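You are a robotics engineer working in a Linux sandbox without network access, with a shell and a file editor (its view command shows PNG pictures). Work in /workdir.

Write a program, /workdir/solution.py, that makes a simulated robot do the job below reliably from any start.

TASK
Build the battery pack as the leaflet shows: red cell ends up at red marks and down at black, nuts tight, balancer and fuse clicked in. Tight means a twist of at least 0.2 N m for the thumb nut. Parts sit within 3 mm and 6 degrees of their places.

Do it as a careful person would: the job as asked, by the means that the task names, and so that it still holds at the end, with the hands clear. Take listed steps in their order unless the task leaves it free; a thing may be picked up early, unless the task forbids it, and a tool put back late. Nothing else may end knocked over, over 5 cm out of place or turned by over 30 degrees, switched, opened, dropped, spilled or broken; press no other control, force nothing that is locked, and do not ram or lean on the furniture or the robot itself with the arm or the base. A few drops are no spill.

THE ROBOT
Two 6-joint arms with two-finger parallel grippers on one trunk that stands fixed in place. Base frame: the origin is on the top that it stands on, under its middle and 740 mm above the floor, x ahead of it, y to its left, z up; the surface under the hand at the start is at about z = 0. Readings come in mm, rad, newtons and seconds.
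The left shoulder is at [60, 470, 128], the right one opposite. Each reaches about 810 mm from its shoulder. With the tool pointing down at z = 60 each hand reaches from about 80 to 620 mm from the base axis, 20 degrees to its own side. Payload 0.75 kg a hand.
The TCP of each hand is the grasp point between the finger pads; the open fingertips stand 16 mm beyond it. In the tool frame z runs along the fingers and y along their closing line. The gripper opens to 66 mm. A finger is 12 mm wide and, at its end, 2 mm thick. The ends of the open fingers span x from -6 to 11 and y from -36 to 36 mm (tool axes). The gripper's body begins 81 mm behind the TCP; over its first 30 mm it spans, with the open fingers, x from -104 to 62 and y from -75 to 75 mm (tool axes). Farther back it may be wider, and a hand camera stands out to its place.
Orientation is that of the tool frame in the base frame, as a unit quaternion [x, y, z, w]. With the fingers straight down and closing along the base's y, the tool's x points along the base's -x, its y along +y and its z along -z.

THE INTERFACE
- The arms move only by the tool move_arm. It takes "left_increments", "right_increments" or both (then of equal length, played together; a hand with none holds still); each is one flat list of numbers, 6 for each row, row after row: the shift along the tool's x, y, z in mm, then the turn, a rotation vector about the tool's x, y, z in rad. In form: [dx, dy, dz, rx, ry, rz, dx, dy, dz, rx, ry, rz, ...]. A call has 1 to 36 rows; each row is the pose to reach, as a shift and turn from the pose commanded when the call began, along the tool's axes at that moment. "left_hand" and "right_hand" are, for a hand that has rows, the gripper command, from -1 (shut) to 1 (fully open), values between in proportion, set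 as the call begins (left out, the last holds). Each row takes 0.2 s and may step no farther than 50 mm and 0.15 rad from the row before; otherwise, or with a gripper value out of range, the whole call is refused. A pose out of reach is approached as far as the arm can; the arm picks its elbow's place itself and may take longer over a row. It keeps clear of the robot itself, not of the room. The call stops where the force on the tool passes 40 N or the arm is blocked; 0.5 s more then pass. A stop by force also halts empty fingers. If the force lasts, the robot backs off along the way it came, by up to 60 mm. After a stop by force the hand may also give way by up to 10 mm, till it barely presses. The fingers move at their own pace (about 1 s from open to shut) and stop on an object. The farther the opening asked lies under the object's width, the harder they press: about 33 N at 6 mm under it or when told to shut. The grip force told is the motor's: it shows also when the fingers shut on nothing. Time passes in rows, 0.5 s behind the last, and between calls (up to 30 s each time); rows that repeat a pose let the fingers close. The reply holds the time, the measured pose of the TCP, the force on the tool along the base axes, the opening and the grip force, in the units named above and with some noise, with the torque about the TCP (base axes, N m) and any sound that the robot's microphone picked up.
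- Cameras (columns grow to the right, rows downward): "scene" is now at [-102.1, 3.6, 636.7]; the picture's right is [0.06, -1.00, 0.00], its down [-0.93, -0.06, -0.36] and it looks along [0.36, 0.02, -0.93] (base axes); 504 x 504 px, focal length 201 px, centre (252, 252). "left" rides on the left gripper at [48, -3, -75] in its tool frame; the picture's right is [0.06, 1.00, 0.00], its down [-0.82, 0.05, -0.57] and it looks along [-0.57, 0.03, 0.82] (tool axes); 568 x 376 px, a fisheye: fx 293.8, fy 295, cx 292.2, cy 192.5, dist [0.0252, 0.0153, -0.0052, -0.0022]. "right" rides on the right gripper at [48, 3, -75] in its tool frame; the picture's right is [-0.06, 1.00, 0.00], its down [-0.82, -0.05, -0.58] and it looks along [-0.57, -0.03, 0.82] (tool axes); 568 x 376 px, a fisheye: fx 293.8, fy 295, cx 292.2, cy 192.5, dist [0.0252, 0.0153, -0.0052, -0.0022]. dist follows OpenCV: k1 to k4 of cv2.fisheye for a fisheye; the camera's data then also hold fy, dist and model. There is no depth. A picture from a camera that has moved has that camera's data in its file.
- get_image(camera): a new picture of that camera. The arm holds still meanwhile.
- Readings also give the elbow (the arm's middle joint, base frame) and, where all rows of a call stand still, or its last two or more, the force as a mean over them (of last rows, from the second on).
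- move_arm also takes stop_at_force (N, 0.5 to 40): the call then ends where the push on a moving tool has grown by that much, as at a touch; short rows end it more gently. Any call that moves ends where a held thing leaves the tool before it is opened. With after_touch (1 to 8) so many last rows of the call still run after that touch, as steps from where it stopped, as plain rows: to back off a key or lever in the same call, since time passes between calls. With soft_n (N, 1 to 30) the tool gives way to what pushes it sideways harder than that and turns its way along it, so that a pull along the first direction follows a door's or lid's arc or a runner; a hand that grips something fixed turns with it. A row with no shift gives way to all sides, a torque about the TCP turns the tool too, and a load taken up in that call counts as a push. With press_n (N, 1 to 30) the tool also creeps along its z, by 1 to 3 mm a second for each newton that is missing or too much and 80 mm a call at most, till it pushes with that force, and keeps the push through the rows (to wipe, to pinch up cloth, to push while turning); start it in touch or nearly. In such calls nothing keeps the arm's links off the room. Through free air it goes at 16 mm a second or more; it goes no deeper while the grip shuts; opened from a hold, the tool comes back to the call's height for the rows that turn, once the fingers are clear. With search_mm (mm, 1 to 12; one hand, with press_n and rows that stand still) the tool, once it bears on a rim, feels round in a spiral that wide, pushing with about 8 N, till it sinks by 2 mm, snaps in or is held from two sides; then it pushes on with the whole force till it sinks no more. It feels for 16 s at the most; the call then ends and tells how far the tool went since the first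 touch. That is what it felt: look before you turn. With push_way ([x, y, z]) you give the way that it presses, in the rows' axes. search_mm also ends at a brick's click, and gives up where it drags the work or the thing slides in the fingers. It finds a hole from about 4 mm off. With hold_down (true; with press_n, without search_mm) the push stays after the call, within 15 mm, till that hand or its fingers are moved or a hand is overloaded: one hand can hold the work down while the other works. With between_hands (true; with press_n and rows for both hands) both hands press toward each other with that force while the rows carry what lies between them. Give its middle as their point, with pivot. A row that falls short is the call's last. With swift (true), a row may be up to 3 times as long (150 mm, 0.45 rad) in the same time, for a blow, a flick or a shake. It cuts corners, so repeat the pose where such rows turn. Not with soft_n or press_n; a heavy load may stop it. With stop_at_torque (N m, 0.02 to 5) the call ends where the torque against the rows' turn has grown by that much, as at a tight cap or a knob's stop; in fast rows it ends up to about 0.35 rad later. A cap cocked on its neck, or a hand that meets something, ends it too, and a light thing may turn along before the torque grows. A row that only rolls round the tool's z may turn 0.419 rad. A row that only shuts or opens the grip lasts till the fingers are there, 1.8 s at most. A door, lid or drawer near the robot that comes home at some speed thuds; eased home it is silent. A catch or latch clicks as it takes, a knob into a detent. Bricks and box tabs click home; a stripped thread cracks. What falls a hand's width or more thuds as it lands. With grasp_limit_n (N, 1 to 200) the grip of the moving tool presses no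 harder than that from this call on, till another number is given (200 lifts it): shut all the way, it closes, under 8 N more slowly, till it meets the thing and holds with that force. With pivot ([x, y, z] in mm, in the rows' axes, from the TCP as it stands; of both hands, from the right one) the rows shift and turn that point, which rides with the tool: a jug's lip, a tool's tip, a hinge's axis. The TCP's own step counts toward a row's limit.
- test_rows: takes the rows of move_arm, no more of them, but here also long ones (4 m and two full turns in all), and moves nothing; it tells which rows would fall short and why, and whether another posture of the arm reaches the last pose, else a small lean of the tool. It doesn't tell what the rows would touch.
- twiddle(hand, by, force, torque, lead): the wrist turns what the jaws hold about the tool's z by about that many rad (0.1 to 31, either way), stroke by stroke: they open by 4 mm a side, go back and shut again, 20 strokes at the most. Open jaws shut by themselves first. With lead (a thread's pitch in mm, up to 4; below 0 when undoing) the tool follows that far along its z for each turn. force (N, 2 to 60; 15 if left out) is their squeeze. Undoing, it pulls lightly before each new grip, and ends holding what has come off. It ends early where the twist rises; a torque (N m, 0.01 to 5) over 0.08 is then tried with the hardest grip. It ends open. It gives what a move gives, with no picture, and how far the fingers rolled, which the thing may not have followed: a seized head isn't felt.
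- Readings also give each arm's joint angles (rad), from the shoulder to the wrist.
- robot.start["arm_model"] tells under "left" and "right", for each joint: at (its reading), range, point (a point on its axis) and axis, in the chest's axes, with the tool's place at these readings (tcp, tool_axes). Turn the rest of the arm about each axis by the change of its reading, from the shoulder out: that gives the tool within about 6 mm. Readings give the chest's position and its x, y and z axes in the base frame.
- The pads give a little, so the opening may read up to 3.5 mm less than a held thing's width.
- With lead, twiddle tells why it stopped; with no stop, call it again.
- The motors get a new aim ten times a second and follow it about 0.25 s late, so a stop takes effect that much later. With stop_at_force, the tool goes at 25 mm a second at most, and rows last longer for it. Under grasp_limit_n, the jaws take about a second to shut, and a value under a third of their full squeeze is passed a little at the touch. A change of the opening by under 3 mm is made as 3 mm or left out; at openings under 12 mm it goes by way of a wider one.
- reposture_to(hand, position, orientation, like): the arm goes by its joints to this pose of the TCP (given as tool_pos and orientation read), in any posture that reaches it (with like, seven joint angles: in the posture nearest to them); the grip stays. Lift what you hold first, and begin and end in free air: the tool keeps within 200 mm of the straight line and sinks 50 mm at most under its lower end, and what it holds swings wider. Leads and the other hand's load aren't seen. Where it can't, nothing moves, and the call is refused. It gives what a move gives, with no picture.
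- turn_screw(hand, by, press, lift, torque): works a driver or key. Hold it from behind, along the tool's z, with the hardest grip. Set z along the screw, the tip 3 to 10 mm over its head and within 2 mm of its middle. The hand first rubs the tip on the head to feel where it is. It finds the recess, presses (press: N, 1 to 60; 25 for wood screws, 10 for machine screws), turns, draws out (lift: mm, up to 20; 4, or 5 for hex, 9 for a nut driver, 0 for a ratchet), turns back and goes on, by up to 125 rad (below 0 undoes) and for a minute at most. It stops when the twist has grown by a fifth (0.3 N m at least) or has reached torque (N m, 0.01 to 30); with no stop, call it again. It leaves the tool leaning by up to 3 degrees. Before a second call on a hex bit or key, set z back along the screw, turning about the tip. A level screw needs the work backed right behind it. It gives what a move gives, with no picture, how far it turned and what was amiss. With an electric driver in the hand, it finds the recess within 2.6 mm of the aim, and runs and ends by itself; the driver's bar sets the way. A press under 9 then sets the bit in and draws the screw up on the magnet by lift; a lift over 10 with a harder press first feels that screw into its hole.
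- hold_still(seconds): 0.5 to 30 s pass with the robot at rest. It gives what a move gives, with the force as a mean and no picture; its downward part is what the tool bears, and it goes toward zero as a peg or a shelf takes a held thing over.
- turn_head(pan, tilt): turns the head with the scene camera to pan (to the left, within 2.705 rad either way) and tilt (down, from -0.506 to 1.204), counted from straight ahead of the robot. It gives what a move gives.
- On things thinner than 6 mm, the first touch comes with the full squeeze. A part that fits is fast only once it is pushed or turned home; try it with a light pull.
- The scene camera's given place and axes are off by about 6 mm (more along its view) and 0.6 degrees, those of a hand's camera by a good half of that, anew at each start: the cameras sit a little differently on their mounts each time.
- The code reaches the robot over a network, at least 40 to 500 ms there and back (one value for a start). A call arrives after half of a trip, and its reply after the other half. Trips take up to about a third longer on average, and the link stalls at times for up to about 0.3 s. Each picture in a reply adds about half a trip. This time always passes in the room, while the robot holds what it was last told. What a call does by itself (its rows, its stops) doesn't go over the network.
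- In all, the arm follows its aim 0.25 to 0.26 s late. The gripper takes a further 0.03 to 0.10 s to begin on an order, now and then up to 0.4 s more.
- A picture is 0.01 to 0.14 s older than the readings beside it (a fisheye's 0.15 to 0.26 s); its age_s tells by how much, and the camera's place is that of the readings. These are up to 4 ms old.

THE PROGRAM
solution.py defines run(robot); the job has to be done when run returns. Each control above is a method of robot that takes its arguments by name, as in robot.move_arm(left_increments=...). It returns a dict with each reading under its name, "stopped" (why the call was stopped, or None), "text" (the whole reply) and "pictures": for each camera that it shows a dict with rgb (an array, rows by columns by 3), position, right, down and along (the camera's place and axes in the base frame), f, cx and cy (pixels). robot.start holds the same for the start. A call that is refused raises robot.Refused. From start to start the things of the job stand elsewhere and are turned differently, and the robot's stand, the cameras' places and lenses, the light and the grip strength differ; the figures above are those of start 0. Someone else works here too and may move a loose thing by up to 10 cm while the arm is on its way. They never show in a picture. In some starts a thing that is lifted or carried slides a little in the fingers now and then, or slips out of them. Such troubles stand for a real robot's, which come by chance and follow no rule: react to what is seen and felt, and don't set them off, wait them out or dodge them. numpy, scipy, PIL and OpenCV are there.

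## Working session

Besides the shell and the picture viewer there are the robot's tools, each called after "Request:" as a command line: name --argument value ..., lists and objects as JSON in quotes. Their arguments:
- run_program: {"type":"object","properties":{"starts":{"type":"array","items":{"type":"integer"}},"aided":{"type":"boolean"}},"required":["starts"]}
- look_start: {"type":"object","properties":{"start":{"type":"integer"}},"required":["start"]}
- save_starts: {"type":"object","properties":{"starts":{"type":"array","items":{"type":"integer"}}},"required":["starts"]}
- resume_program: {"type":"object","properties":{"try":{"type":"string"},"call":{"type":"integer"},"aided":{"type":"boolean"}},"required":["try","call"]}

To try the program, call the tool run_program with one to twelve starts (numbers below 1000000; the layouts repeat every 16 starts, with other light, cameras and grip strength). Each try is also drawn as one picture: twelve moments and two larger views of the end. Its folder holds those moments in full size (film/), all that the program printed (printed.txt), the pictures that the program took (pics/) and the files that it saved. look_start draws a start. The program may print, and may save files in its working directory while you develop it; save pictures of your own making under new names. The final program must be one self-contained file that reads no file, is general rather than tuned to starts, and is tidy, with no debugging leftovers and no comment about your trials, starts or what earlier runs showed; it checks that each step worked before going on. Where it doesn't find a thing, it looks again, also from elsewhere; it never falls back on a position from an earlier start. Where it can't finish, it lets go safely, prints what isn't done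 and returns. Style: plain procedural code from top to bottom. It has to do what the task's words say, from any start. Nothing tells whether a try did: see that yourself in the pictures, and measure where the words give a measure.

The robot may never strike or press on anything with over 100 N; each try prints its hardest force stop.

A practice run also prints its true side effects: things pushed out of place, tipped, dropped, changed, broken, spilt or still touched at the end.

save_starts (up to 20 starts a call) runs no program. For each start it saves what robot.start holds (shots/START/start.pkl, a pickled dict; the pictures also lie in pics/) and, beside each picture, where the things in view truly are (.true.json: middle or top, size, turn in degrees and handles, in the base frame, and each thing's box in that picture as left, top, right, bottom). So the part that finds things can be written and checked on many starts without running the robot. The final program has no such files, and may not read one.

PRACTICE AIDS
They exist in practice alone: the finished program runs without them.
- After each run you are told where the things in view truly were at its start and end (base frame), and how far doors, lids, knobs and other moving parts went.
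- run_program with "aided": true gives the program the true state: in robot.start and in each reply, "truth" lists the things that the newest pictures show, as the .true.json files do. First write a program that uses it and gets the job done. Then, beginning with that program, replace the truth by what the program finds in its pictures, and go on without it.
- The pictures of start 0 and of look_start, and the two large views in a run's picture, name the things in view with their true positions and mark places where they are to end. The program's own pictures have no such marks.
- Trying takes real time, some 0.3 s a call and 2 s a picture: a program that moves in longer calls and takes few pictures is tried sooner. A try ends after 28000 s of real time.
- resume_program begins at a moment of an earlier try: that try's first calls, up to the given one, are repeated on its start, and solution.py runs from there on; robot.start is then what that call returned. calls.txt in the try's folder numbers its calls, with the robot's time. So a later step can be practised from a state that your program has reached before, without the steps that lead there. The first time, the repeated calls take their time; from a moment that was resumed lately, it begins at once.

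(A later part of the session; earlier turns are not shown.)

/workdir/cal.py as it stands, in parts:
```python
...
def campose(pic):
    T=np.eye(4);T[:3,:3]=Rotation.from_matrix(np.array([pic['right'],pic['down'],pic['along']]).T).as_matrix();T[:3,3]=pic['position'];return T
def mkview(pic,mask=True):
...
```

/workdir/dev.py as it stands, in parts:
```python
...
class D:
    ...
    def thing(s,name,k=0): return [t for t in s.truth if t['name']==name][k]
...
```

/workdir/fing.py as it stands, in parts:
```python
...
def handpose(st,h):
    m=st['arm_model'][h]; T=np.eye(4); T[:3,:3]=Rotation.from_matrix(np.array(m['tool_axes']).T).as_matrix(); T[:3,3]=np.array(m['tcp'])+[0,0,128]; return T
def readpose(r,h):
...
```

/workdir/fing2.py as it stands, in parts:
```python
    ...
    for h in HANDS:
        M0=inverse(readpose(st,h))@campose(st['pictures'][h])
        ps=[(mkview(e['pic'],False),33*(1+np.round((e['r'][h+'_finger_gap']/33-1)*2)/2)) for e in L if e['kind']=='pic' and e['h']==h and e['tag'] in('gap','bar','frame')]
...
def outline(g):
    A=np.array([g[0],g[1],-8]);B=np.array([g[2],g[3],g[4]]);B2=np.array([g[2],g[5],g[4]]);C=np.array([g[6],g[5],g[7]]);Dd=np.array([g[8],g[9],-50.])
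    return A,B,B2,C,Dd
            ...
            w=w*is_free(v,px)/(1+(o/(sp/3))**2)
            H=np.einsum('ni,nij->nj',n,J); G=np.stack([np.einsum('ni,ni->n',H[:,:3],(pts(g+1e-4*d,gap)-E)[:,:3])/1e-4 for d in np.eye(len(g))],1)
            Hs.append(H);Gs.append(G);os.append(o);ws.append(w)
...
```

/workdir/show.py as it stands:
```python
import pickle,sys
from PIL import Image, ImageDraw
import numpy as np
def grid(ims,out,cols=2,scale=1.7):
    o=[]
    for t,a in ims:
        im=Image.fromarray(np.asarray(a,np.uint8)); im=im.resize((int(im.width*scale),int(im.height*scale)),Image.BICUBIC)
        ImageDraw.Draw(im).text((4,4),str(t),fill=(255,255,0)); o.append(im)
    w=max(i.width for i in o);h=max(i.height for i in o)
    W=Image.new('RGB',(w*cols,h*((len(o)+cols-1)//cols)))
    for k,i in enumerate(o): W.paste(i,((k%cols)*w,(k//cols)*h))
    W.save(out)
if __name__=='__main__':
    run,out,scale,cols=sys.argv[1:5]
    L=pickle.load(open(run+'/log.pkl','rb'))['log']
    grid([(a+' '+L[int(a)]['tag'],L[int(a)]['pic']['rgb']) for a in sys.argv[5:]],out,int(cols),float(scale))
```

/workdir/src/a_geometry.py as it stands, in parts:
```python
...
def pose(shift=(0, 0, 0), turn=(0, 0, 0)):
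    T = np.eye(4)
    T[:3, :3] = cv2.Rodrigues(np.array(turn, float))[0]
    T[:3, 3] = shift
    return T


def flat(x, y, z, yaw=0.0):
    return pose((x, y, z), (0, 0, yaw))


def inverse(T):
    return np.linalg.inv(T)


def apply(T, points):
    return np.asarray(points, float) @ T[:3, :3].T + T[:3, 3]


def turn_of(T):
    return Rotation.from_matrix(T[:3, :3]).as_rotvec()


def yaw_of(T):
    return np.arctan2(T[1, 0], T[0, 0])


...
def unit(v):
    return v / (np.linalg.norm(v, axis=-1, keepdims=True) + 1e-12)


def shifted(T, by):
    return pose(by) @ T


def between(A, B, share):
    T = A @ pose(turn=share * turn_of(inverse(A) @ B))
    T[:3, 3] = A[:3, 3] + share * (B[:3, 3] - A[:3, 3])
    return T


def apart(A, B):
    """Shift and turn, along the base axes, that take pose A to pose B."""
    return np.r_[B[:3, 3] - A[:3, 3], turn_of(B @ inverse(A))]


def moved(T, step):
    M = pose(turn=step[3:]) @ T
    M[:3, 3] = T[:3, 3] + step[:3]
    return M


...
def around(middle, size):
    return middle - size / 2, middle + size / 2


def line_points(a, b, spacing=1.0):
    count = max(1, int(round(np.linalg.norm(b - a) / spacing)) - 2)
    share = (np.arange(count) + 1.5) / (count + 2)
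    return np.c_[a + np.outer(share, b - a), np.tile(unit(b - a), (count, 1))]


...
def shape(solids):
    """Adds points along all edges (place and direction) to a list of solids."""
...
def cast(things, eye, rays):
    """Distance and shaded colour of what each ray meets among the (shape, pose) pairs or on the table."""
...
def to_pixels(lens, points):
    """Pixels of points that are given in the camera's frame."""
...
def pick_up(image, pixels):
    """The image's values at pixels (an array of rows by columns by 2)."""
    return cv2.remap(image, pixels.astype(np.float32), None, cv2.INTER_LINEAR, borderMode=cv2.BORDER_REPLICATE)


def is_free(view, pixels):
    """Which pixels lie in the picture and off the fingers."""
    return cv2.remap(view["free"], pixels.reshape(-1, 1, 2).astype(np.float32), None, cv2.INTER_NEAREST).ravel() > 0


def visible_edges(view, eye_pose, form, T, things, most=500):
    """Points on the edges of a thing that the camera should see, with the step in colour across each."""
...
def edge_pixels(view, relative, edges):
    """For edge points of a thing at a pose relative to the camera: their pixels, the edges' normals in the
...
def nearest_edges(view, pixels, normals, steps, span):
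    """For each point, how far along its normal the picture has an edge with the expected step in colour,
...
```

```bash
cd /workdir; cat > src/b_parts.py <<'E'


# ---------------------------------------------------------------- the parts (origin: middle of the underside)

TABLE, WOOD, PLATE, SOCKET = (115, 135, 145), (230, 220, 180), (95, 95, 97), (74, 74, 74)
WHITE, INK, BLACK, DARK = (218, 218, 210), (235, 235, 225), (55, 55, 55), (25, 22, 20)
RED, TEAL, CAP, COPPER = (220, 55, 50), (60, 175, 165), (190, 190, 185), (175, 100, 55)
STEEL, THREAD, BRASS = (135, 140, 140), (300, 300, 295), (185, 145, 40)
ORANGE, YELLOW, GREEN, PURPLE = (225, 120, 50), (235, 195, 50), (55, 145, 70), (120, 65, 160)

ROW, SOCKET_ROW = 22.3, -35.7
HOLES, PEGS, STUDS = (75, 45, 15, -15, -45, -75), (60, 0, -60), (108, -108)
TRAY_HOLES = [(x, y) for x in (-28, 28) for y in (-52, 0, 52)]
HOLDERS = {"balancer": (40, 75), "fuse": (40, 12)}
OVER = pose(turn=(np.pi, 0, 0))


def slab(width, length, z, colour, at=(0, 0), **more):
    return box(around(at[0], width), around(at[1], length), z, colour, **more)


def base_solids():
    face = ROW - 16.1
    solids = [slab(110, 259.6, (0, 8), PLATE),
              slab(32.2, 190, (8, 32), WHITE, (ROW, 0), holes=[(ROW, y, 11.15) for y in HOLES], bevel=1.9)]
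    for i, y in enumerate(HOLES):
        colour = BLACK if i % 2 else RED
        solids += [rod(ROW, y, 6.1, (8, 8.3), COPPER), slab(18, 18, (8, 8.1), colour, (-4.7, y)),
                   box((face - 0.1, face), around(y, 18), around(21, 18), colour)]
        for across, along in ((3.4, 11.7), (11.7, 3.4))[:2 - i % 2]:
            solids += [slab(across, along, (8, 8.2), INK, (-4.7, y)),
                       box((face - 0.2, face), around(y, along), around(21, across), INK)]
    for y, length, slot in ((55, 48, (4.9, 30.6)), (-55, 33, (3.7, 20.6))):
        solids += [slab(18.3, length, (8, 22), SOCKET, (SOCKET_ROW, y)), slab(*slot, (22, 22.1), DARK, (SOCKET_ROW, y))]
    for y, colour in zip(STUDS, (RED, BLACK)):
        solids += [rod(SOCKET_ROW, y, 6, (8, 19.3), colour), rod(ROW, y, 6.5, (8, 68), STEEL),
                   rod(ROW, y, 6.5, (68, 68.1), WHITE), rod(ROW, y, 2.85, (68, 100), STEEL),
                   rod(ROW, y, 2.85, (100, 116), THREAD)]
    return solids


STUD_HOLES = [(0, y, 3.35) for y in STUDS]
FORMS = {kind: shape(solids) for kind, solids in {
    "base": base_solids(),
    "cell tray": [slab(100, 160, (0, 24), WOOD, holes=[(x, y, 12.3) for x, y in TRAY_HOLES])],
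    "parts tray": [slab(149.5, 219.5, (0, 8), WOOD), slab(16.5, 44, (8, 21), WOOD, HOLDERS["balancer"]),
                   slab(16.5, 29, (8, 21), WOOD, HOLDERS["fuse"])],
    "cell": [rod(0, 0, 10.5, (0, 57.7), TEAL), rod(0, 0, 10.5, (57.7, 68.5), RED), rod(0, 0, 4.1, (68.5, 70), CAP),
             rod(0, 0, 8.5, (-0.1, 0), CAP)],
    "frame": [slab(32.3, 240.4, (0, 10), WHITE, holes=STUD_HOLES + [(0, y, 11.29) for y in HOLES])]
    + [slab(8.1, 4, (10, 24), WHITE, (0, y)) for y in PEGS],
    "link": [slab(16, 44, (0, 2.3), ORANGE), slab(16, 24, (2.3, 14), ORANGE), slab(8.75, 4.8, (14, 14.1), DARK)],
    "bar": [slab(32.2, 240, (0, 10), YELLOW, holes=STUD_HOLES)],
    "nut": [rod(0, 0, 12.9, (0, 14), BRASS), rod(0, 0, 3.15, (14, 14.1), DARK)],
    "balancer": [slab(14, 44, (12, 39), GREEN), slab(4, 30, (0, 12), CAP)],
    "fuse": [slab(12, 29, (12, 31), PURPLE), slab(3, 20, (0, 12), CAP)],
}.items()}

CELLS, LINKS, NUTS = ([f"{kind} {i + 1}" for i in range(count)] for kind, count in (("cell", 6), ("link", 3), ("nut", 2)))
THINGS = ["base", "cell tray", "parts tray", "frame", "bar", "balancer", "fuse"] + CELLS + LINKS + NUTS

# The outline of a finger as its hand's camera sees it: x, y outward from the pad, z (tool axes).
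FINGER = np.array([[12.2, 13.5, -9], [7.2, 2.4, 16.3], [7.2, 0.2, 16.3], [-2.7, 0.2, 16.4], [-27.3, 7.1, -51]])


def kind_of(name):
    return name.rstrip(" 123456")


def form_of(name):
    return FORMS[kind_of(name)]
E
cat > src/c_belief.py <<'E'


# ---------------------------------------------------------------- where everything is, and how surely
# One Kalman filter holds the pose of each camera and thing on what carries it, and each hand's offset from its reading.

NODES = list(HANDS) + ["left camera", "right camera", "scene camera"] + THINGS


def block(name):
    return slice(6 * NODES.index(name), 6 * NODES.index(name) + 6)


def doubt(side, height, tilt, yaw):
    """A covariance from deviations in mm and degrees."""
    return np.diag(np.array([side, side, height, tilt * DEG, tilt * DEG, yaw * DEG]) ** 2)


def place(name):
    if name is None:
        return np.eye(4)
    if name in HANDS:
        return moved(S.read[name], apart(np.eye(4), S.pose[name]))
    return place(S.carrier[name]) @ S.pose[name]


def relative(viewer, name):
    return inverse(place(viewer)) @ place(name)


def known():
    return [name for name in THINGS if name in S.pose]


def put(name, T, carrier, spread):
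    """Begins anew with a thing at a pose on its carrier."""
    S.pose[name], S.carrier[name] = T, carrier
    S.cov[block(name)] = S.cov[:, block(name)] = 0
    loosen(name, spread)


def loosen(name, spread):
    S.cov[block(name), block(name)] += spread


def lever(name, T):
    """How a pose that rides with the named thing moves, along its own axes, with a step of the whole state."""
    A = np.zeros((6, len(S.cov)))
    while name:
        axes = T[:3, :3].T @ place(S.carrier[name])[:3, :3]
        arm = (T[:3, 3] - place(name)[:3, 3]) @ T[:3, :3]
        A[:, block(name)] = np.block([[axes, np.cross(axes.T, arm).T], [np.zeros((3, 3)), axes]])
        name = S.carrier[name]
    return A


def link(viewer, name):
    return lever(name, place(name)) - lever(viewer, place(name))


def carry(name, carrier):
    """Lets a thing ride on another carrier from now on."""
    T, change = relative(carrier, name), np.eye(len(S.cov))
    change[block(name)] = np.kron(np.eye(2), T[:3, :3]) @ link(carrier, name)
    S.pose[name], S.carrier[name], S.cov = T, carrier, change @ S.cov @ change.T


def gain_of(viewer, name):
    A = link(viewer, name)
    spread = A @ S.cov @ A.T + 1e-12 * np.eye(6)
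    return S.cov @ A.T @ inverse(spread), spread


def follow(viewer, name, gain, goal):
    """Moves the state by the likeliest way till the thing stands at that pose to the viewer."""
    for _ in range(3):
        step = gain @ apart(np.eye(4), inverse(relative(viewer, name)) @ goal)
        S.pose = {node: moved(T, step[block(node)]) for node, T in S.pose.items()}


def sharpen(gain, spread, information):
    S.cov = S.cov - gain @ (spread - inverse(inverse(spread) + information)) @ gain.T
    S.cov = (S.cov + S.cov.T) / 2


def drift(hand):
    """A hand's true offset changes as the arm moves."""
    step = apart(S.judged[hand], S.read[hand])
    way, turn = np.linalg.norm(step[:3]), np.linalg.norm(step[3:])
    shift, tilt = min(0.1 + 0.015 * way + 4 * turn, 4), min(0.04 + 0.004 * way + 1.5 * turn, 2.5)
    loosen(hand, doubt(shift, shift, tilt, tilt))
    S.judged[hand] = S.read[hand]


# ---------------------------------------------------------------- seeing

def camera_pose(picture):
    T = pose(picture["position"])
    T[:3, :3] = Rotation.from_matrix(np.transpose([picture["right"], picture["down"], picture["along"]])).as_matrix()
    return T


def tints(rgb):
    return np.float32(rgb) @ np.float32([[1 / 6, 1, 0.5], [1 / 6, -1, 0.5], [1 / 6, 0, -1]])


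def finger_outline(side, gap):
    return (FINGER + (0, gap / 2, 0)) * (1, side, 1)


def make_view(source, picture):
    view = {key: picture[key] for key in ("f", "fy", "cx", "cy", "dist") if key in picture}
    rgb = np.float32(picture["rgb"])
    view.update(camera=source + " camera", image=cv2.GaussianBlur(rgb, (0, 0), 0.6),
                tints=tints(cv2.GaussianBlur(rgb, (0, 0), 1.2)))
    hidden = np.ones(rgb.shape[:2], np.uint8)
    hidden[1:-1, 1:-1] = 0
    if source in HANDS:
        S.read[source] = camera_pose(picture) @ inverse(S.mount[source])
        for side in (1, -1):
            corners = finger_outline(side, S.gap[source])
            corners[0] += 0.6 * (corners[0] - corners[1])
            corners[4] += 0.3 * (corners[4] - corners[3])
            pixels = to_pixels(view, apply(inverse(S.pose[view["camera"]]), corners))
            cv2.fillPoly(hidden, [np.int32(np.r_[pixels, [[side * 2000, 2000], [side * 2000, pixels[0, 1]]]])], 1)
    for hand in HANDS:
        drift(hand)
    view["free"] = 1 - cv2.dilate(hidden, np.ones((5, 5), np.uint8))
    return view


def take_view(source):
    return make_view(source, S.robot.get_image(camera=source)["pictures"][source])


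def scenery(without=None):
    return [(form_of(name), place(name)) for name in known() if name != without]


def patch(view, name, T, count=300):
    """Points on and round a thing at a pose (in its own frame), and the tints that the camera should see there."""
    form, eye = form_of(name), place(view["camera"])[:3, 3]
    margin = np.clip(0.2 * min((form["high"] - form["low"])[:2]), 4, 10)
    points = apply(T, S.random.choice(form["edges"], count)[:, :3] + S.random.normal(0, margin, (count, 3)))
    rays, reach = unit(points - eye), np.linalg.norm(points - eye, axis=1)
    depth, colour = cast(scenery(name) + [(form, T)], eye, rays)
    return apply(inverse(T), eye + rays * np.where(abs(depth - reach) < 30, depth, reach)[:, None]), tints(colour)


def likeness(view, points, expected):
    """For each set of points (camera frame), how well the picture's tints there go with the expected ones."""
    pixels = to_pixels(view, np.float32(points))
    weight = np.float32(pick_up(view["free"], pixels))[..., None]
    total = weight.sum(1, keepdims=True) + 1e-6
    seen = pick_up(view["tints"], pixels)
    seen, expected = ((t - (t * weight).sum(1, keepdims=True) / total) * weight for t in (seen, expected))
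    a, b, both = ((t * u).sum((1, 2)) for t, u in ((seen, seen), (expected, expected), (seen, expected)))
    return both / np.sqrt((a + 0.15 * b) * b + 1) * np.minimum(1, total[:, 0, 0] / 60)


def rough_step(view, expected, spread, rate):
    """The step from an expected pose, within its spread, that a rating of poses likes best."""
    middle, width, root = np.zeros(6), 1.3 * np.eye(6), np.linalg.cholesky(spread)
    for count in (1500, 400, 300, 300):
        draws = middle + S.random.normal(size=(count, 6)) @ width.T
        steps = draws @ root.T
        turns = expected[:3, :3] @ Rotation.from_rotvec(steps[:, 3:]).as_matrix()
        score = rate(turns, apply(expected, steps[:, :3])) - 0.004 * (draws ** 2).sum(1)
        best = draws[np.argsort(-score)[:20]]
        middle = best[0]
        width = np.linalg.cholesky(0.6 * (best - middle).T @ (best - middle) / len(best) + 1e-5 * np.eye(6))
    return root @ middle


def fine_step(view, expected, spread, step, span, edges, colour_steps):
    """Draws edge points to the picture's edges: the better step, its information and the share of points that fit."""
    pixels, normals, slopes = edge_pixels(view, expected @ pose(step[:3], step[3:]), edges)
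    off, clear = nearest_edges(view, pixels, normals, colour_steps, span)
    H = np.einsum("ni,nij->nj", normals, slopes)
    off = off + H @ step
    for _ in range(5):
        weight = clear / (1 + ((off - H @ step) / (0.2 + span / 4)) ** 2) ** 2 * 4 / (1 + len(off) / 150)
        information = (H.T * weight) @ H
        step = np.linalg.solve(information + inverse(spread), (H.T * weight) @ off)
    return step, information, np.mean((clear > 0.4) & (abs(off - H @ step) < 1))


def fit(view, name, search=True):
    """Fits a thing to a picture. Returns the share of its edges that fit (None if it can't be in sight),
    and leaves the state moved; what is needed to take the fit in is returned with it."""
    camera, form = view["camera"], form_of(name)
    expected, step = relative(camera, name), np.zeros(6)
    gain, spread = gain_of(camera, name)
    pixels, _, slopes = edge_pixels(view, expected, form["edges"][::7])
    slopes = slopes[is_free(view, pixels)]
    if len(slopes) < 4:
        return None, None
    blur = np.sqrt(np.einsum("nai,ij,naj->n", slopes, spread, slopes).mean())
    if search and blur > 2.5:
        points, colours = patch(view, name, place(name))
        step = rough_step(view, expected, spread,
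                          lambda turns, shifts: likeness(view, points @ turns.transpose(0, 2, 1) + shifts[:, None], colours))
    for spans in ((6, 4, 3), (3, 2, 2)) if blur > 1.2 else ((3, 2, 2),):
        follow(camera, name, gain, expected @ pose(step[:3], step[3:]))
        edges, colour_steps = visible_edges(view, place(camera), form, place(name), scenery())
        if len(edges) < 15:
            return None, None
        for span in spans:
            step, information, share = fine_step(view, expected, spread, step, span, edges, colour_steps)
    follow(camera, name, gain, expected @ pose(step[:3], step[3:]))
    return share, (gain, spread, information)


def see(view, name, search=True, least=0.55):
    """Takes in where a picture shows a thing. True if it does show it, None if it can't be in sight."""
    before = dict(S.pose)
    share, update = fit(view, name, search)
    if share is not None and share >= least:
        sharpen(*update)
        return True
    S.pose = before
    return None if share is None else False


def calibrate(hand, picture):
    """Finds the camera's true place on its hand from the outline of the fingers."""
    camera = hand + " camera"
    view = make_view(hand, picture)
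    edges = np.vstack([line_points(*finger_outline(side, S.gap[hand])[[i, i + 1]]) * (1, 1, 1, side, side, side)
                       for side in (1, -1) for i in (0, 2, 3)])
    expected = relative(camera, hand)
    gain, spread = gain_of(camera, hand)
    normals = edge_pixels(view, expected, edges)[1]

    def dark_inside(turns, shifts):
        pixels = to_pixels(view, edges[:, :3] @ turns.transpose(0, 2, 1) + shifts[:, None])
        inner, outer = (pick_up(view["image"], pixels + k * normals).mean(2) + 5 for k in (-3, 3))
        return np.clip(np.log(outer / inner), -0.5, 0.5).mean(1) * 2

    step = rough_step(view, expected, spread, dark_inside)
    for span in (6, 4, 3, 2, 2):
        step, information, share = fine_step(view, expected, spread, step, span, edges,
                                             np.tile((60.0, 70.0, 75.0), (len(edges), 1)))
    if share > 0.7:
        follow(camera, hand, gain, expected @ pose(step[:3], step[3:]))
        sharpen(gain, spread, information)
    return share > 0.7


def grid(middle, half_x, half_y, spacing):
    x, y = np.meshgrid(np.arange(-half_x, half_x + 1, spacing), np.arange(-half_y, half_y + 1, spacing))
    return apply(middle, np.c_[x.ravel(), y.ravel(), np.zeros(x.size)])


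def find(view, name, rests, spots, carrier=None, spread=doubt(40, 0.5, 0.2, 30), tries=4, least=0.6):
    """Looks for a thing in each of some resting poses at each of some spots, off the other things of its kind."""
    old = S.pose.pop(name, None), S.carrier.get(name), S.cov.copy(), dict(S.pose)
    for twin in known():
        if kind_of(twin) == kind_of(name):
            spots = spots[np.linalg.norm((spots - middle_of(twin))[:, :2], axis=1) > 16]
    to_camera = inverse(place(view["camera"]))
    spots = spots[is_free(view, to_pixels(view, apply(to_camera, spots)))]
    scores = np.zeros((len(rests), len(spots)))
    for i, rest in enumerate(rests if len(spots) else ()):
        points, colours = patch(view, name, shifted(rest, spots[len(spots) // 2]), 200)
        scores[i] = likeness(view, apply(to_camera, apply(rest, points) + spots[:, None]), colours)
    best = least, None
    for _ in range(tries):
        if not scores.size or scores.max() < 0.3:
            break
        i, k = np.unravel_index(scores.argmax(), scores.shape)
        T = inverse(place(carrier)) @ shifted(rests[i], spots[k])
        alike = np.array([np.linalg.norm(turn_of(inverse(rest) @ rests[i])) < 0.4 for rest in rests])
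        scores[np.ix_(alike, np.linalg.norm(spots - spots[k], axis=1) < 15)] = 0
        put(name, T, carrier, spread)
        share = fit(view, name, search=False)[0] or 0
        S.pose = dict(old[3])
        best = max(best, (share, T), key=lambda pair: pair[0])
        if share > 0.85:
            break
    if best[1] is not None:
        put(name, best[1], carrier, spread)
        return see(view, name, search=False, least=0)
    S.carrier[name], S.cov = old[1:3]
    if old[0] is not None:
        S.pose[name] = old[0]
    return False


def middle_of(name):
    return apply(place(name), (form_of(name)["low"] + form_of(name)["high"]) / 2)


def begin(robot):
    """Sets up the state from the first readings."""
    S.robot, S.random = robot, np.random.default_rng(0)
    S.pose, S.carrier, S.cov = {}, {}, np.zeros((6 * len(NODES), 6 * len(NODES)))
    S.read, S.gap, S.joints, S.mount, S.arm, S.slack = {}, {}, {}, {}, {}, {}
    note(robot.start)
    S.judged = dict(S.read)
    chest = pose(robot.start["chest position"])
    chest[:3, :3] = np.transpose(robot.start["chest axes"])
    for hand in HANDS:
        S.arm[hand], S.slack[hand] = arm_from(robot.start["arm_model"][hand], chest), np.zeros(6)
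        S.mount[hand] = inverse(S.arm[hand].tool) @ camera_pose(robot.start["pictures"][hand])
        put(hand, np.eye(4), None, doubt(5, 5, 2.5, 2.5))
        put(hand + " camera", S.mount[hand], hand, doubt(3.5, 3.5, 0.35, 0.35))
    put("scene camera", camera_pose(robot.start["pictures"]["scene"]), None, doubt(5, 7, 0.5, 0.5))
E
cat > src/d_motion.py <<'E'


# ---------------------------------------------------------------- the arms

JOINTS = [0, 1, 3, 4, 5, 6]
DEAD_BAND = np.array([5, 9, 7, 3, 4, 5]) / 1000


def arm_from(model, chest):
    tool = pose(model["tcp"])
    tool[:3, :3] = Rotation.from_matrix(np.transpose(model["tool_axes"])).as_matrix()
    return SimpleNamespace(at=np.array(model["at"])[JOINTS], limits=np.array(model["range"])[JOINTS].T,
                           points=apply(chest, model["point"])[JOINTS], tool=chest @ tool,
                           axes=unit(np.array(model["axis"])[JOINTS] @ chest[:3, :3].T))


def forward(hand, joints):
    """The tool's pose at these joint angles, and its Jacobian."""
    arm, T, axes, points = S.arm[hand], np.eye(4), [], []
    for axis, point, angle in zip(arm.axes, arm.points, joints - arm.at):
        axes.append(T[:3, :3] @ axis)
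        points.append(apply(T, point))
        turn = pose(turn=axis * angle)
        T = T @ shifted(turn, point - apply(turn, point))
    T = T @ arm.tool
    return T, np.c_[np.cross(axes, T[:3, 3] - points), axes].T


def backward(hand, goal, joints):
    """Joint angles, from those given, that bring the tool to a pose, and by how many mm it falls short."""
    scale = np.array([1, 1, 1, 200, 200, 200])
    for _ in range(40):
        T, J = forward(hand, joints)
        error, J = apart(T, goal) * scale, J * scale[:, None]
        if abs(error).max() < 0.01:
            break
        step = np.linalg.solve(J.T @ J + 9 * np.eye(6), J.T @ error)
        joints = np.clip(joints + step * min(1, 0.4 / abs(step).max()), *S.arm[hand].limits)
    return joints, abs(error).max()


def note(reply):
    """Keeps the readings of a reply."""
    S.reply = reply
    for hand in HANDS:
        S.read[hand] = pose(reply[hand + "_tool_pos"], Rotation.from_quat(reply[hand + "_orientation"]).as_rotvec())
        S.gap[hand] = reply[hand + "_finger_gap"]
        S.joints[hand] = np.array(reply[hand + "_joint angles"])[JOINTS]
    return reply["stopped"]


def joints_for(hand, goal, near):
    """Joint angles at which the hand truly has a pose."""
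    return backward(hand, moved(goal, -apart(np.eye(4), S.pose[hand])), near)[0]


def present_joints(hand):
    return backward(hand, S.read[hand], S.joints[hand])[0]


def send(hand, aims, **options):
    """One call whose rows are these joint aims. Friction keeps a joint a dead band behind its last aim."""
    start = inverse(forward(hand, present_joints(hand) + DEAD_BAND * S.slack[hand])[0])
    rows = [apart(np.eye(4), start @ forward(hand, aim)[0]) for aim in aims]
    return note(S.robot.move_arm(**{hand + "_increments": np.round(rows, 5).ravel().tolist()}, **options))


def play(hand, path, **options):
    """Moves through joint angles, one set a row, leading each joint by its dead band. Tells why it stopped, if so."""
    while path:
        joints, slack, aims = present_joints(hand), S.slack[hand], []
        for following in path[:35]:
            slack = np.clip(slack + (following - joints) / 0.001, -1, 1)
            joints = following
            aims.append(joints + DEAD_BAND * slack)
        path = path[35:]
        stopped = send(hand, aims + aims[-1:], **options)
        S.slack[hand] = slack
        if stopped:
            return stopped


def go(hand, goals, pace=35, **options):
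    """Moves the hand along straight lines through poses, by so many mm a row."""
    start, path = place(hand), [present_joints(hand)]
    for goal in goals:
        step = apart(start, goal)
        count = int(np.ceil(max(np.linalg.norm(step[:3]) / pace, np.linalg.norm(step[3:]) / 0.1, 1)))
        for i in range(count):
            path.append(joints_for(hand, between(start, goal, (i + 1) / count), path[-1]))
        start = goal
    return play(hand, path[1:], **options)


def swing(hand, joints, **options):
    """Moves the hand by its joints."""
    start = present_joints(hand)
    poses = [forward(hand, start + share * (joints - start))[0] for share in np.linspace(0, 1, 21)]
    steps = np.array([apart(a, b) for a, b in zip(poses, poses[1:])])
    count = int(20 * max(np.linalg.norm(steps[:, :3], axis=1).max() / 35, np.linalg.norm(steps[:, 3:], axis=1).max() / 0.1)) + 1
    return play(hand, [start + (i + 1) / count * (joints - start) for i in range(count)], **options)


def settle(hand, goal, way=-UP, within=0.5, tries=4):
    """Brings the hand closely to a pose near by. Each joint comes in from the side that suits a next move that way."""
    wanted = joints_for(hand, goal, present_joints(hand))
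    onward = joints_for(hand, shifted(goal, 20 * way), wanted) - wanted
    for _ in range(tries):
        error, miss = wanted - present_joints(hand), apart(place(hand), goal)
        matters = abs(onward) > 0.002
        if np.linalg.norm(miss * (1, 1, 1, 100, 100, 100)) < within and (S.slack[hand] * onward > 0)[matters].all():
            break
        side = np.sign(np.where(matters, onward, np.where(abs(S.slack[hand]) > 0.9, S.slack[hand], error)))
        turn_back = (error * side < -0.0004) | (S.slack[hand] * side < 0.9)
        final = wanted + DEAD_BAND * side
        first = final - 3 * DEAD_BAND * side * turn_back
        stopped = send(hand, [first, first, (first + 2 * final) / 3, final, final] if turn_back.any() else [final, final])
        S.slack[hand] = side
        if stopped:
            return stopped


def set_grip(hand, gap, **options):
    """Opens or shuts the fingers to a gap in mm."""
    return note(S.robot.move_arm(**{hand + "_increments": [0.0] * 12, hand + "_hand": gap / 33 - 1}, **options))


def downward(point, yaw, lean=0.0):
    """The hand pointing down, its camera toward -x at yaw 0, leaning so that the fingers point away from the camera."""
    return flat(*point, yaw) @ pose(turn=(0, np.pi - lean, 0))


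def bearing(hand, point):
    way = point - S.arm[hand].points[0]
    return np.arctan2(way[1], way[0])


def posture(hand, goal):
    """Joint angles for a pose with the elbow up, and by how many mm it falls short."""
    arm, joints = S.arm[hand], S.arm[hand].at.copy()
    swivel = bearing(hand, goal[:3, 3]) - bearing(hand, arm.tool[:3, 3])
    joints[0] += swivel * arm.axes[0, 2]
    joints[5] = 0
    joints[5] = turn_of(inverse(forward(hand, joints)[0]) @ goal)[2] * np.sign(arm.axes[5] @ arm.tool[:3, 2])
    return backward(hand, goal, joints)
E
cat > build.py <<'E'
import sys,glob
parts=sorted(glob.glob('/workdir/src/[a-y]_*.py'))
text=''.join(open(p).read() for p in parts)
for extra in sys.argv[1:]: text+='\n\n'+open(extra).read()
open('/workdir/solution.py','w').write(text)
E
cat > lib.py <<'E'
import glob,pickle,sys,time,json,os
for _p in sorted(glob.glob('/workdir/src/[a-y]_*.py')): exec(compile(open(_p).read(),_p,'exec'))
from show import grid as sheet
np.set_printoptions(precision=2,suppress=True,linewidth=200)
def overlay(view,rgb,names=None,sc=2):
    im=cv2.resize(np.uint8(rgb),None,fx=sc,fy=sc,interpolation=cv2.INTER_CUBIC); cam=view['camera']
    for n in names or known():
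        e,st=visible_edges(view,place(cam),form_of(n),place(n),scenery())
        if not len(e): continue
        px,nr,_=edge_pixels(view,relative(cam,n),e); o,w=nearest_edges(view,px,nr,st,2)
        for u,ok in zip(px,(w>.4)&(abs(o)<1)): cv2.circle(im,(int((u[0]+.5)*sc*16-8),int((u[1]+.5)*sc*16-8)),9,(0,255,0) if ok else (255,0,255),-1,cv2.LINE_AA,4)
    return im
E
cat > t1.py <<'E'
from lib import *
import lib
out=[]
_fit=lib.fit
def f2(*a,**k):
    r=_fit(*a,**k); print(' %.2f'%(r[0] or 0),end=''); return r
lib.fit=f2
NM={'base':'pack base','frame':'cell frame','bar':'clamp bar'}
for s in map(int,sys.argv[1:]):
    st=pickle.load(open(f'shots/{s}/start.pkl','rb')); T=json.load(open(f'shots/{s}/pics/000_scene.true.json'))['things']
    t0=time.time(); begin(SimpleNamespace(start=st))
    print(s,[(calibrate(h,st['pictures'][h]),apart(S.mount[h],S.pose[h+' camera'])[:3]) for h in HANDS],time.time()-t0)
    v=make_view('scene',st['pictures']['scene'])
    for n in('bar','parts tray','base','cell tray','frame'):
        t0=time.time();print('  ',n,end=':')
        ok=find(v,n,[flat(0,0,0,y*DEG) for y in range(-45,46,9)],grid(flat(150,0,0),200,430,10),least=0.3)
        if ok:
            t=[t for t in T if t['name']==NM.get(n)]
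            print(' |',place(n)[:3,3],round(yaw_of(place(n))/DEG,1),(t[0]['centre'],t[0]['yaw']+90) if t else '',round(time.time()-t0,1))
        else: print(' NOT FOUND')
    out.append((s,overlay(v,st['pictures']['scene']['rgb'])[280:680,140:880]))
sheet(out,'v/a.png',2,1)
E
export OMP_NUM_THREADS=1; python3 t1.py 0 1 2 3 4 5
```

```text
0 [(np.True_, array([ 4.26, -3.52, -3.54])), (np.True_, array([ 1.84, -1.65, -3.13]))] 0.39869236946105957
   bar: 0.99 0.99 | [  51.96 -234.21   -0.  ] 6.3 ([41.0, -235.0, 5.0], 7.0) 2.4
   parts tray: 0.88 0.88 | [ 189.09 -248.12    0.1 ] -0.2  2.3
   base: 0.90 0.90 | [207.68  41.61   0.08] 2.1 ([205.0, 45.0, 58.0], 2.0) 2.8
   cell tray: 0.35 0.62 0.62 | [246.07 334.28   0.  ] -23.0  2.5
   frame: 0.99 0.99 | [ 46.69 188.8   -0.07] 17.2 ([45.0, 190.0, 12.0], 17.0) 2.4
1 [(np.True_, array([ 0.89, -3.27,  3.68])), (np.True_, array([-5.26,  0.5 ,  1.56]))] 0.3762226104736328
   bar: 0.91 0.91 | [   4.77 -173.33   -0.04] 18.3 ([0.0, -180.0, 5.0], 18.0) 2.4
   parts tray: 0.90 0.90 | [ 209.76 -209.66    0.03] 18.5  2.3
   base: 0.88 0.88 | [224.5  107.93   0.1 ] -22.9 ([225.0, 102.0, 58.0], -23.0) 3.0
   cell tray: 0.36 0.44 0.20 0.22 0.44 | [250.94 308.47  -0.02] -12.8  2.8
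   frame: 1.00 1.00 | [ 88.41 239.68  -0.08] -0.3 ([89.0, 233.0, 12.0], -1.0) 2.3
2 [(np.True_, array([4.52, 4.83, 4.02])), (np.True_, array([ 1.51,  0.52, -3.12]))] 0.24161815643310547
   bar: 0.96 0.96 | [  30.38 -239.25   -0.04] -0.8 ([32.0, -236.0, 5.0], -1.0) 1.7
   parts tray: 0.85 0.85 | [ 211.84 -255.66   -0.01] -13.3  1.6
   base: 0.89 0.89 | [199.21  49.44   0.07] 1.8 ([206.0, 56.0, 58.0], 1.0) 2.1
   cell tray: 0.41 0.64 0.41 0.25 0.64 | [194.11 293.88  -0.03] 5.7  2.1
   frame: 0.10 0.07 0.12 0.07 NOT FOUND
3 [(np.True_, array([-0.06, -2.79, -0.31])), (np.True_, array([ 3.57, -2.53, -5.69]))] 0.23116016387939453
   bar: 0.98 0.98 | [  31.61 -199.79   -0.01] -33.1 ([26.0, -198.0, 5.0], -33.0) 1.7
   parts tray: 0.86 0.86 | [ 236.24 -244.85    0.08] 18.8  1.7
   base: 0.84 0.10 0.16 0.14 0.84 | [170.01 100.44   0.13] -5.4 ([170.0, 107.0, 58.0], -5.0) 2.6
   cell tray: 0.34 0.13 0.14 0.34 | [ 196.75 -223.4     0.  ] 18.9  1.9
   frame: 0.13 0.08 0.10 0.14 NOT FOUND
4 [(np.True_, array([ 4.91,  3.44, -5.01])), (np.True_, array([ 0.82,  0.91, -4.82]))] 0.2461867332458496
   bar: 0.96 0.96 | [   2.63 -230.43   -0.05] -11.7 ([-4.0, -233.0, 5.0], -11.0) 1.6
   parts tray: 0.86 0.86 | [ 184.72 -263.57    0.08] 20.4  1.8
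   base: 0.81 0.44 0.41 0.11 0.81 | [174.44  16.9    0.08] -8.4 ([174.0, 16.0, 58.0], -8.0) 3.3
   cell tray: 0.35 0.12 0.35 | [ 146.27 -240.58    0.  ] 20.6  2.6
   frame: 0.12 0.11 0.11 0.21 NOT FOUND
5 [(np.True_, array([-1.14,  1.19,  4.59])), (np.True_, array([ 4.41,  1.5 , -6.28]))] 0.3023033142089844
   bar: 0.97 0.97 | [  22.18 -205.96    0.03] -26.4 ([23.0, -212.0, 5.0], -27.0) 2.3
   parts tray: 0.86 0.86 | [ 253.47 -251.79    0.02] 6.1  2.3
   base: 0.83 0.82 0.31 0.13 0.83 | [193.1   20.69   0.04] 7.6 ([202.0, 16.0, 58.0], 7.0) 2.9
   cell tray: 0.63 0.34 0.34 0.63 | [148.42 288.95   0.03] -7.5  1.9
   frame: 0.16 0.11 0.16 0.08 NOT FOUND
```

```bash
cd /workdir; python3 - <<'E'
import re
p='src/c_belief.py'; s=open(p).read()
s=s.replace('''def known():
    return [name for name in THINGS if name in S.pose]
''','''def known():
    return [name for name in THINGS if place(name)[2, 3] > NOWHERE[2, 3] / 2]


def family(name):
    """A thing and all that it carries."""
    return [name] + [member for child in THINGS if S.carrier[child] == name for member in family(child)]
''')
s=s.replace('''"scene camera"] + THINGS
''','''"scene camera"] + THINGS
NOWHERE = pose((0, 0, -5000))
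''')
a=s.index('def scenery('); b=s.index('def likeness(')
s=s[:a]+'''def scenery(names=None):
    return [(form_of(name), place(name)) for name in names or known()]


def patch(view, name, shown, count=300):
    """Points on and round a thing (in its own frame), and the tints that the camera should see there."""
    form, eye = form_of(name), place(view["camera"])[:3, 3]
    margin = np.clip(0.2 * min((form["high"] - form["low"])[:2]), 4, 10)
    edges = np.vstack([apply(T, member["edges"][:, :3]) for member, T in scenery(family(name))])
    points = S.random.choice(edges, count) + S.random.normal(0, margin, (count, 3))
    rays, reach = unit(points - eye), np.linalg.norm(points - eye, axis=1)
    depth, colour = cast(scenery(shown), eye, rays)
    points = eye + rays * np.where(abs(depth - reach) < 30, depth, reach)[:, None]
    return apply(inverse(place(name)), points), tints(colour)


'''+s[b:]
s=s.replace('points, colours = patch(view, name, place(name))','points, colours = patch(view, name, known())')
a=s.index('def find('); b=s.index('def middle_of(')
s=s[:a]+'''def covers(name, points, margin=0.0):
    """Which points lie over or under a thing's outline."""
    form, own = form_of(name), apply(inverse(place(name)), points)
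    return ((own > form["low"] - margin) & (own < form["high"] + margin))[..., :2].all(-1)


def find(view, name, rests, spots, carrier=None, tries=5, least=0.6):
    """Looks for a thing in each of some resting poses at each of some spots that nothing else is known to take up."""
    poses, old_carrier, cov = dict(S.pose), S.carrier[name], S.cov.copy()
    to_camera, to_carrier = inverse(place(view["camera"])), inverse(place(carrier))
    for other in known():
        if other not in family(name) + [carrier] and S.carrier[other] not in HANDS:
            spots = spots[~covers(other, spots)]
    spots = spots[is_free(view, to_pixels(view, apply(to_camera, spots)))]
    scores = np.zeros((len(rests), len(spots)))
    tiles = np.unique(np.round(spots[:, :2] / (0.5 * place(view["camera"])[2, 3])) @ (1, 1000), return_inverse=True)[1]
    for tile in np.unique(tiles):
        for i, rest in enumerate(rests):
            put(name, to_carrier @ shifted(rest, spots[tiles == tile].mean(0)), carrier, 0)
            points, colours = patch(view, name, family(name) + [carrier] * bool(carrier), 200)
            scores[i, tiles == tile] = likeness(view, apply(to_camera, apply(rest, points) + spots[tiles == tile, None]), colours)
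    best, spread = (least, None), doubt(40, 0.5, 0.2, 30)
    for _ in range(tries):
        if not scores.size or scores.max() < 0.3 or best[0] > 0.8:
            break
        i, k = np.unravel_index(scores.argmax(), scores.shape)
        alike = [np.linalg.norm(turn_of(inverse(rest) @ rests[i])) < 0.4 for rest in rests]
        scores[np.ix_(alike, np.linalg.norm(spots - spots[k], axis=1) < 22)] = 0
        put(name, to_carrier @ shifted(rests[i], spots[k]), carrier, spread)
        share = fit(view, name, search=False)[0] or 0
        best = max(best, (share, to_carrier @ shifted(rests[i], spots[k])), key=lambda pair: pair[0])
        S.pose = dict(poses)
    if best[1] is None:
        S.pose, S.carrier[name], S.cov = poses, old_carrier, cov
        return False
    put(name, best[1], carrier, spread)
    return see(view, name, search=False, least=0)


'''+s[b:]
s=s.replace('''    put("scene camera"''','''    for name in THINGS:
        put(name, NOWHERE, None, 0)
    put("scene camera"''')
open(p,'w').write(s)
s=open('t1.py').read()
s=s.replace("    for n in('bar'","    for c,(x,y) in zip(CELLS,TRAY_HOLES): put(c,flat(x,y,5),'cell tray',doubt(1,.3,1,1))\n    for n in('bar'")
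s=s.replace("grid(flat(150,0,0),200,430,10)","grid(flat(130,0,0),180,420,12)")
open('t1.py','w').write(s)
E
export OMP_NUM_THREADS=1; (python3 t1.py 8 9 10 11 12 13 14 15 > v/o2.txt &) ; python3 t1.py 0 1 2 3 4 5 6 7; sleep 5; cat v/o2.txt
```

```text
0 [(np.True_, array([ 4.26, -3.52, -3.54])), (np.True_, array([ 1.84, -1.65, -3.13]))] 0.41794252395629883
   bar: 0.99 0.99 | [  51.78 -234.17   -0.  ] 6.3 ([41.0, -235.0, 5.0], 7.0) 1.6
   parts tray: 0.88 0.88 | [ 189.07 -248.14    0.1 ] -0.3  1.9
   base: 0.90 0.90 | [207.64  41.63   0.08] 2.1 ([205.0, 45.0, 58.0], 2.0) 2.7
   cell tray: 0.71 0.39 0.36 0.71 | [246.33 334.57  -0.01] -23.0  2.2
   frame: 0.99 0.99 | [ 46.91 189.02  -0.06] 17.2 ([45.0, 190.0, 12.0], 17.0) 1.4
1 [(np.True_, array([ 0.89, -3.27,  3.68])), (np.True_, array([-5.26,  0.5 ,  1.56]))] 0.38991355895996094
   bar: 0.91 0.91 | [   4.78 -172.84   -0.04] 18.4 ([0.0, -180.0, 5.0], 18.0) 2.0
   parts tray: 0.90 0.90 | [ 209.75 -209.13    0.03] 18.5  1.4
   base: 0.88 0.88 | [224.44 108.45   0.11] -22.9 ([225.0, 102.0, 58.0], -23.0) 2.6
   cell tray: 0.74 0.38 0.46 0.74 | [262.76 359.95  -0.06] -12.7  1.5
   frame: 1.00 1.00 | [ 88.89 240.26  -0.06] -0.3 ([89.0, 233.0, 12.0], -1.0) 1.0
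2 [(np.True_, array([4.52, 4.83, 4.02])), (np.True_, array([ 1.51,  0.52, -3.12]))] 0.2867763042449951
   bar: 0.96 0.96 | [  30.35 -240.15   -0.05] -0.9 ([32.0, -236.0, 5.0], -1.0) 1.1
   parts tray: 0.86 0.86 | [ 211.49 -255.58    0.01] -13.3  1.0
   base: 0.88 0.88 | [198.77  49.54   0.07] 1.8 ([206.0, 56.0, 58.0], 1.0) 1.7
   cell tray: 0.73 0.46 0.40 0.24 0.73 | [193.7  293.98  -0.03] 5.7  1.8
   frame: 0.99 0.99 | [ 14.05 203.19  -0.09] -28.4 ([21.0, 209.0, 12.0], -29.0) 0.9
3 [(np.True_, array([-0.06, -2.79, -0.31])), (np.True_, array([ 3.57, -2.53, -5.69]))] 0.24545502662658691
   bar: 0.98 0.98 | [  31.31 -199.96   -0.01] -33.1 ([26.0, -198.0, 5.0], -33.0) 1.2
   parts tray: 0.87 0.87 | [ 236.07 -245.05    0.07] 18.8  1.1
   base: 0.83 0.83 | [169.65 100.09   0.13] -5.4 ([170.0, 107.0, 58.0], -5.0) 1.8
   cell tray: 0.72 0.43 0.42 0.72 | [226.7  363.57  -0.02] -5.7  1.6
   frame: 1.00 1.00 | [ 50.28 220.98  -0.02] -4.4 ([50.0, 226.0, 12.0], -4.0) 1.0
4 [(np.True_, array([ 4.91,  3.44, -5.01])), (np.True_, array([ 0.82,  0.91, -4.82]))] 0.2623755931854248
   bar: 0.95 0.95 | [   2.58 -230.17   -0.05] -11.7 ([-4.0, -233.0, 5.0], -11.0) 1.3
   parts tray: 0.86 0.86 | [ 184.78 -263.38    0.08] 20.4  1.2
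   base: 0.80 0.12 0.21 0.08 0.20 0.80 | [174.47  17.13   0.08] -8.4 ([174.0, 16.0, 58.0], -8.0) 2.5
   cell tray: 0.70 0.36 0.39 0.70 | [183.39 301.7    0.03] 6.6  1.6
   frame: 0.73 0.71 1.00 1.00 | [ 52.67 210.89  -0.04] -8.7 ([51.0, 210.0, 12.0], -8.0) 1.1
5 [(np.True_, array([-1.14,  1.19,  4.59])), (np.True_, array([ 4.41,  1.5 , -6.28]))] 0.35063719749450684
   bar: 0.97 0.97 | [  22.31 -206.31    0.03] -26.4 ([23.0, -212.0, 5.0], -27.0) 1.2
   parts tray: 0.86 0.86 | [ 253.22 -252.16    0.03] 6.1  1.1
   base: 0.83 0.83 | [193.06  20.76   0.04] 7.5 ([202.0, 16.0, 58.0], 7.0) 1.8
   cell tray: NOT FOUND
   frame: 0.65 1.00 1.00 | [ 28.32 186.14   0.  ] 15.2 ([39.0, 184.0, 12.0], 15.0) 1.1
6 [(np.True_, array([-4.08, -1.91,  1.59])), (np.True_, array([1.2 , 0.38, 0.63]))] 0.2746396064758301
   bar: 0.96 0.96 | [  68.7  -239.75   -0.04] 5.1 ([64.0, -237.0, 5.0], 5.0) 1.2
   parts tray: 0.82 0.82 | [ 199.42 -218.51    0.06] 8.8  1.1
   base: 0.84 0.84 | [202.48  92.31   0.02] -3.4 ([203.0, 95.0, 58.0], -3.0) 1.8
   cell tray: 0.69 0.69 | [221.69 350.39  -0.03] -12.7  1.3
   frame: 1.00 1.00 | [-12.61 222.37  -0.02] -6.1 ([-13.0, 224.0, 12.0], -6.0) 0.9
7 [(np.True_, array([ 3.1 ,  1.05, -8.85])), (np.True_, array([-2.2 ,  2.  , -2.27]))] 0.32904839515686035
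   bar: 0.96 0.96 | [  21.08 -213.96   -0.03] 9.4 ([23.0, -211.0, 5.0], 10.0) 1.3
   parts tray: 0.92 0.92 | [ 190.43 -251.2     0.09] -8.3  1.4
   base: 0.92 0.92 | [207.68  39.35   0.16] 13.4 ([209.0, 47.0, 58.0], 14.0) 1.9
   cell tray: 0.80 0.80 | [237.47 329.36  -0.08] 33.7  1.5
   frame: 1.00 1.00 | [ 20.52 193.57  -0.01] 6.3 ([19.0, 198.0, 12.0], 7.0) 1.0
8 [(np.True_, array([-2.73, -1.49,  2.66])), (np.True_, array([ 2.79,  0.47, -0.83]))] 0.41843199729919434
   bar: 0.79 0.73 0.80 0.60 0.72 0.80 | [ -15.37 -215.91   -0.04] -10.8 ([-15.0, -217.0, 5.0], -11.0) 1.9
   parts tray: 0.20 0.11 0.90 0.90 | [ 235.31 -308.22    0.09] 3.6  2.0
   base: 0.89 0.89 | [215.62 -20.31   0.12] 3.6 ([222.0, -15.0, 58.0], 3.0) 2.7
   cell tray: 0.77 0.41 0.77 | [163.34 252.    -0.01] -14.6  2.1
   frame: 0.65 0.65 | [ 24.42 167.27  -0.02] 20.9 ([9.0, 228.0, 12.0], 21.0) 1.4
9 [(np.True_, array([-2.6 , -0.12,  1.55])), (np.True_, array([ 1.37, -3.65, -0.74]))] 0.45395874977111816
   bar: 0.96 0.96 | [  17.01 -231.17    0.  ] 13.5 ([3.0, -238.0, 5.0], 13.0) 1.9
   parts tray: 0.92 0.92 | [ 229.84 -287.7     0.05] 28.8  1.5
   base: 0.87 0.87 | [223.49  18.14   0.02] -2.3 ([215.0, 12.0, 58.0], -2.0) 2.5
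   cell tray: 0.73 0.41 0.73 | [189.02 277.92   0.06] -13.3  1.3
   frame: 0.99 0.99 | [ 18.26 179.34  -0.03] 26.9 ([11.0, 175.0, 12.0], 27.0) 0.9
10 [(np.True_, array([-6.33, -2.6 ,  4.03])), (np.True_, array([ 0.69,  2.38, -5.13]))] 0.27706050872802734
   bar: 0.96 0.96 | [  62.82 -183.9     0.  ] 21.1 ([60.0, -182.0, 5.0], 22.0) 1.1
   parts tray: 0.87 0.87 | [ 236.37 -225.97    0.07] -9.6  1.0
   base: 0.87 0.87 | [211.29  46.81   0.07] -0.6 ([214.0, 51.0, 58.0], 0.0) 1.7
   cell tray: 0.78 0.43 0.78 | [243.64 301.56   0.02] -14.1  1.7
   frame: 1.00 1.00 | [ 74.85 191.87  -0.03] -21.1 ([76.0, 195.0, 12.0], -21.0) 0.9
11 [(np.True_, array([-3.  , -2.44, -2.  ])), (np.True_, array([-2.49, -0.57, -2.12]))] 0.22911548614501953
   bar: 0.96 0.96 | [ -14.28 -190.28    0.09] 10.0 ([-3.0, -183.0, 5.0], 10.0) 1.2
   parts tray: 0.78 0.30 0.31 0.12 0.08 0.78 | [ 225.27 -321.4     0.05] 14.6  1.2
   base: 0.83 0.83 | [166.57  -6.94   0.13] -4.7 ([178.0, 1.0, 58.0], -4.0) 1.9
   cell tray: 0.72 0.38 0.72 | [270.74 244.86  -0.03] -0.2  1.4
   frame: 1.00 1.00 | [113.14 276.55  -0.04] -16.0 ([122.0, 284.0, 12.0], -16.0) 1.0
12 [(np.True_, array([ 0.9 ,  0.68, -3.12])), (np.True_, array([-3.51,  0.37,  4.04]))] 0.26079893112182617
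   bar: 0.96 0.96 | [  40.52 -181.32   -0.02] -3.7 ([30.0, -181.0, 5.0], -4.0) 1.3
   parts tray: 0.25 0.87 0.87 | [ 232.04 -340.56    0.05] 7.2  1.2
   base: 0.87 0.87 | [192.48 -36.46   0.01] 5.1 ([191.0, -33.0, 58.0], 5.0) 1.8
   cell tray: 0.69 0.35 0.69 | [191.8  290.11   0.01] -1.9  1.4
   frame: 1.00 1.00 | [-14.26 190.21  -0.05] 16.3 ([-15.0, 194.0, 12.0], 16.0) 1.0
13 [(np.True_, array([-2.68, -0.1 ,  3.13])), (np.True_, array([ 2.36, -1.15, -2.03]))] 0.2724113464355469
   bar: 0.97 0.97 | [  85.44 -165.37   -0.03] -1.8 ([79.0, -161.0, 5.0], -2.0) 1.2
   parts tray: 0.91 0.91 | [ 205.37 -211.5     0.04] -5.8  1.2
   base: 0.86 0.86 | [205.41  57.84   0.07] -0.9 ([205.0, 64.0, 58.0], -1.0) 1.8
   cell tray: 0.75 0.39 0.42 0.75 | [289.94 364.17  -0.02] -4.5  1.4
   frame: 0.99 0.99 | [ 29.42 217.63  -0.02] -4.0 ([29.0, 223.0, 12.0], -4.0) 1.0
14 [(np.True_, array([ 0.59, -1.54,  2.14])), (np.True_, array([ 0.64, -0.14, -4.95]))] 0.2769343852996826
   bar: 0.97 0.97 | [   7.99 -180.08   -0.02] -18.8 ([11.0, -180.0, 5.0], -19.0) 1.1
   parts tray: 0.86 0.86 | [ 223.11 -321.98    0.04] 6.3  1.1
   base: 0.84 0.84 | [197.18 -24.49  -0.02] 8.7 ([203.0, -28.0, 58.0], 9.0) 1.7
   cell tray: 0.77 0.40 0.41 0.77 | [236.38 232.74   0.03] -28.4  1.4
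   frame: 1.00 1.00 | [ 43.77 198.82  -0.02] 1.3 ([50.0, 196.0, 12.0], 1.0) 1.0
15 [(np.True_, array([-0.11, -0.45,  1.06])), (np.True_, array([-3.66,  2.63,  2.3 ]))] 0.2366178035736084
   bar: 0.96 0.96 | [   0.57 -225.51   -0.01] -4.5 ([-6.0, -220.0, 5.0], -5.0) 1.2
   parts tray: 0.89 0.89 | [ 254.48 -336.53    0.09] 11.8  1.1
   base: 0.87 0.87 | [184.68   7.17   0.18] 9.2 ([185.0, 16.0, 58.0], 9.0) 2.0
   cell tray: 0.76 0.40 0.76 | [240.28 284.04  -0.06] -13.6  1.4
   frame: 1.00 1.00 | [ 57.86 213.    -0.05] 2.9 ([59.0, 220.0, 12.0], 3.0) 1.1
```

```bash
cd /workdir; export OMP_NUM_THREADS=1; python3 t1.py 5 8 11 4 >/dev/null
```

```text
(no output)
```

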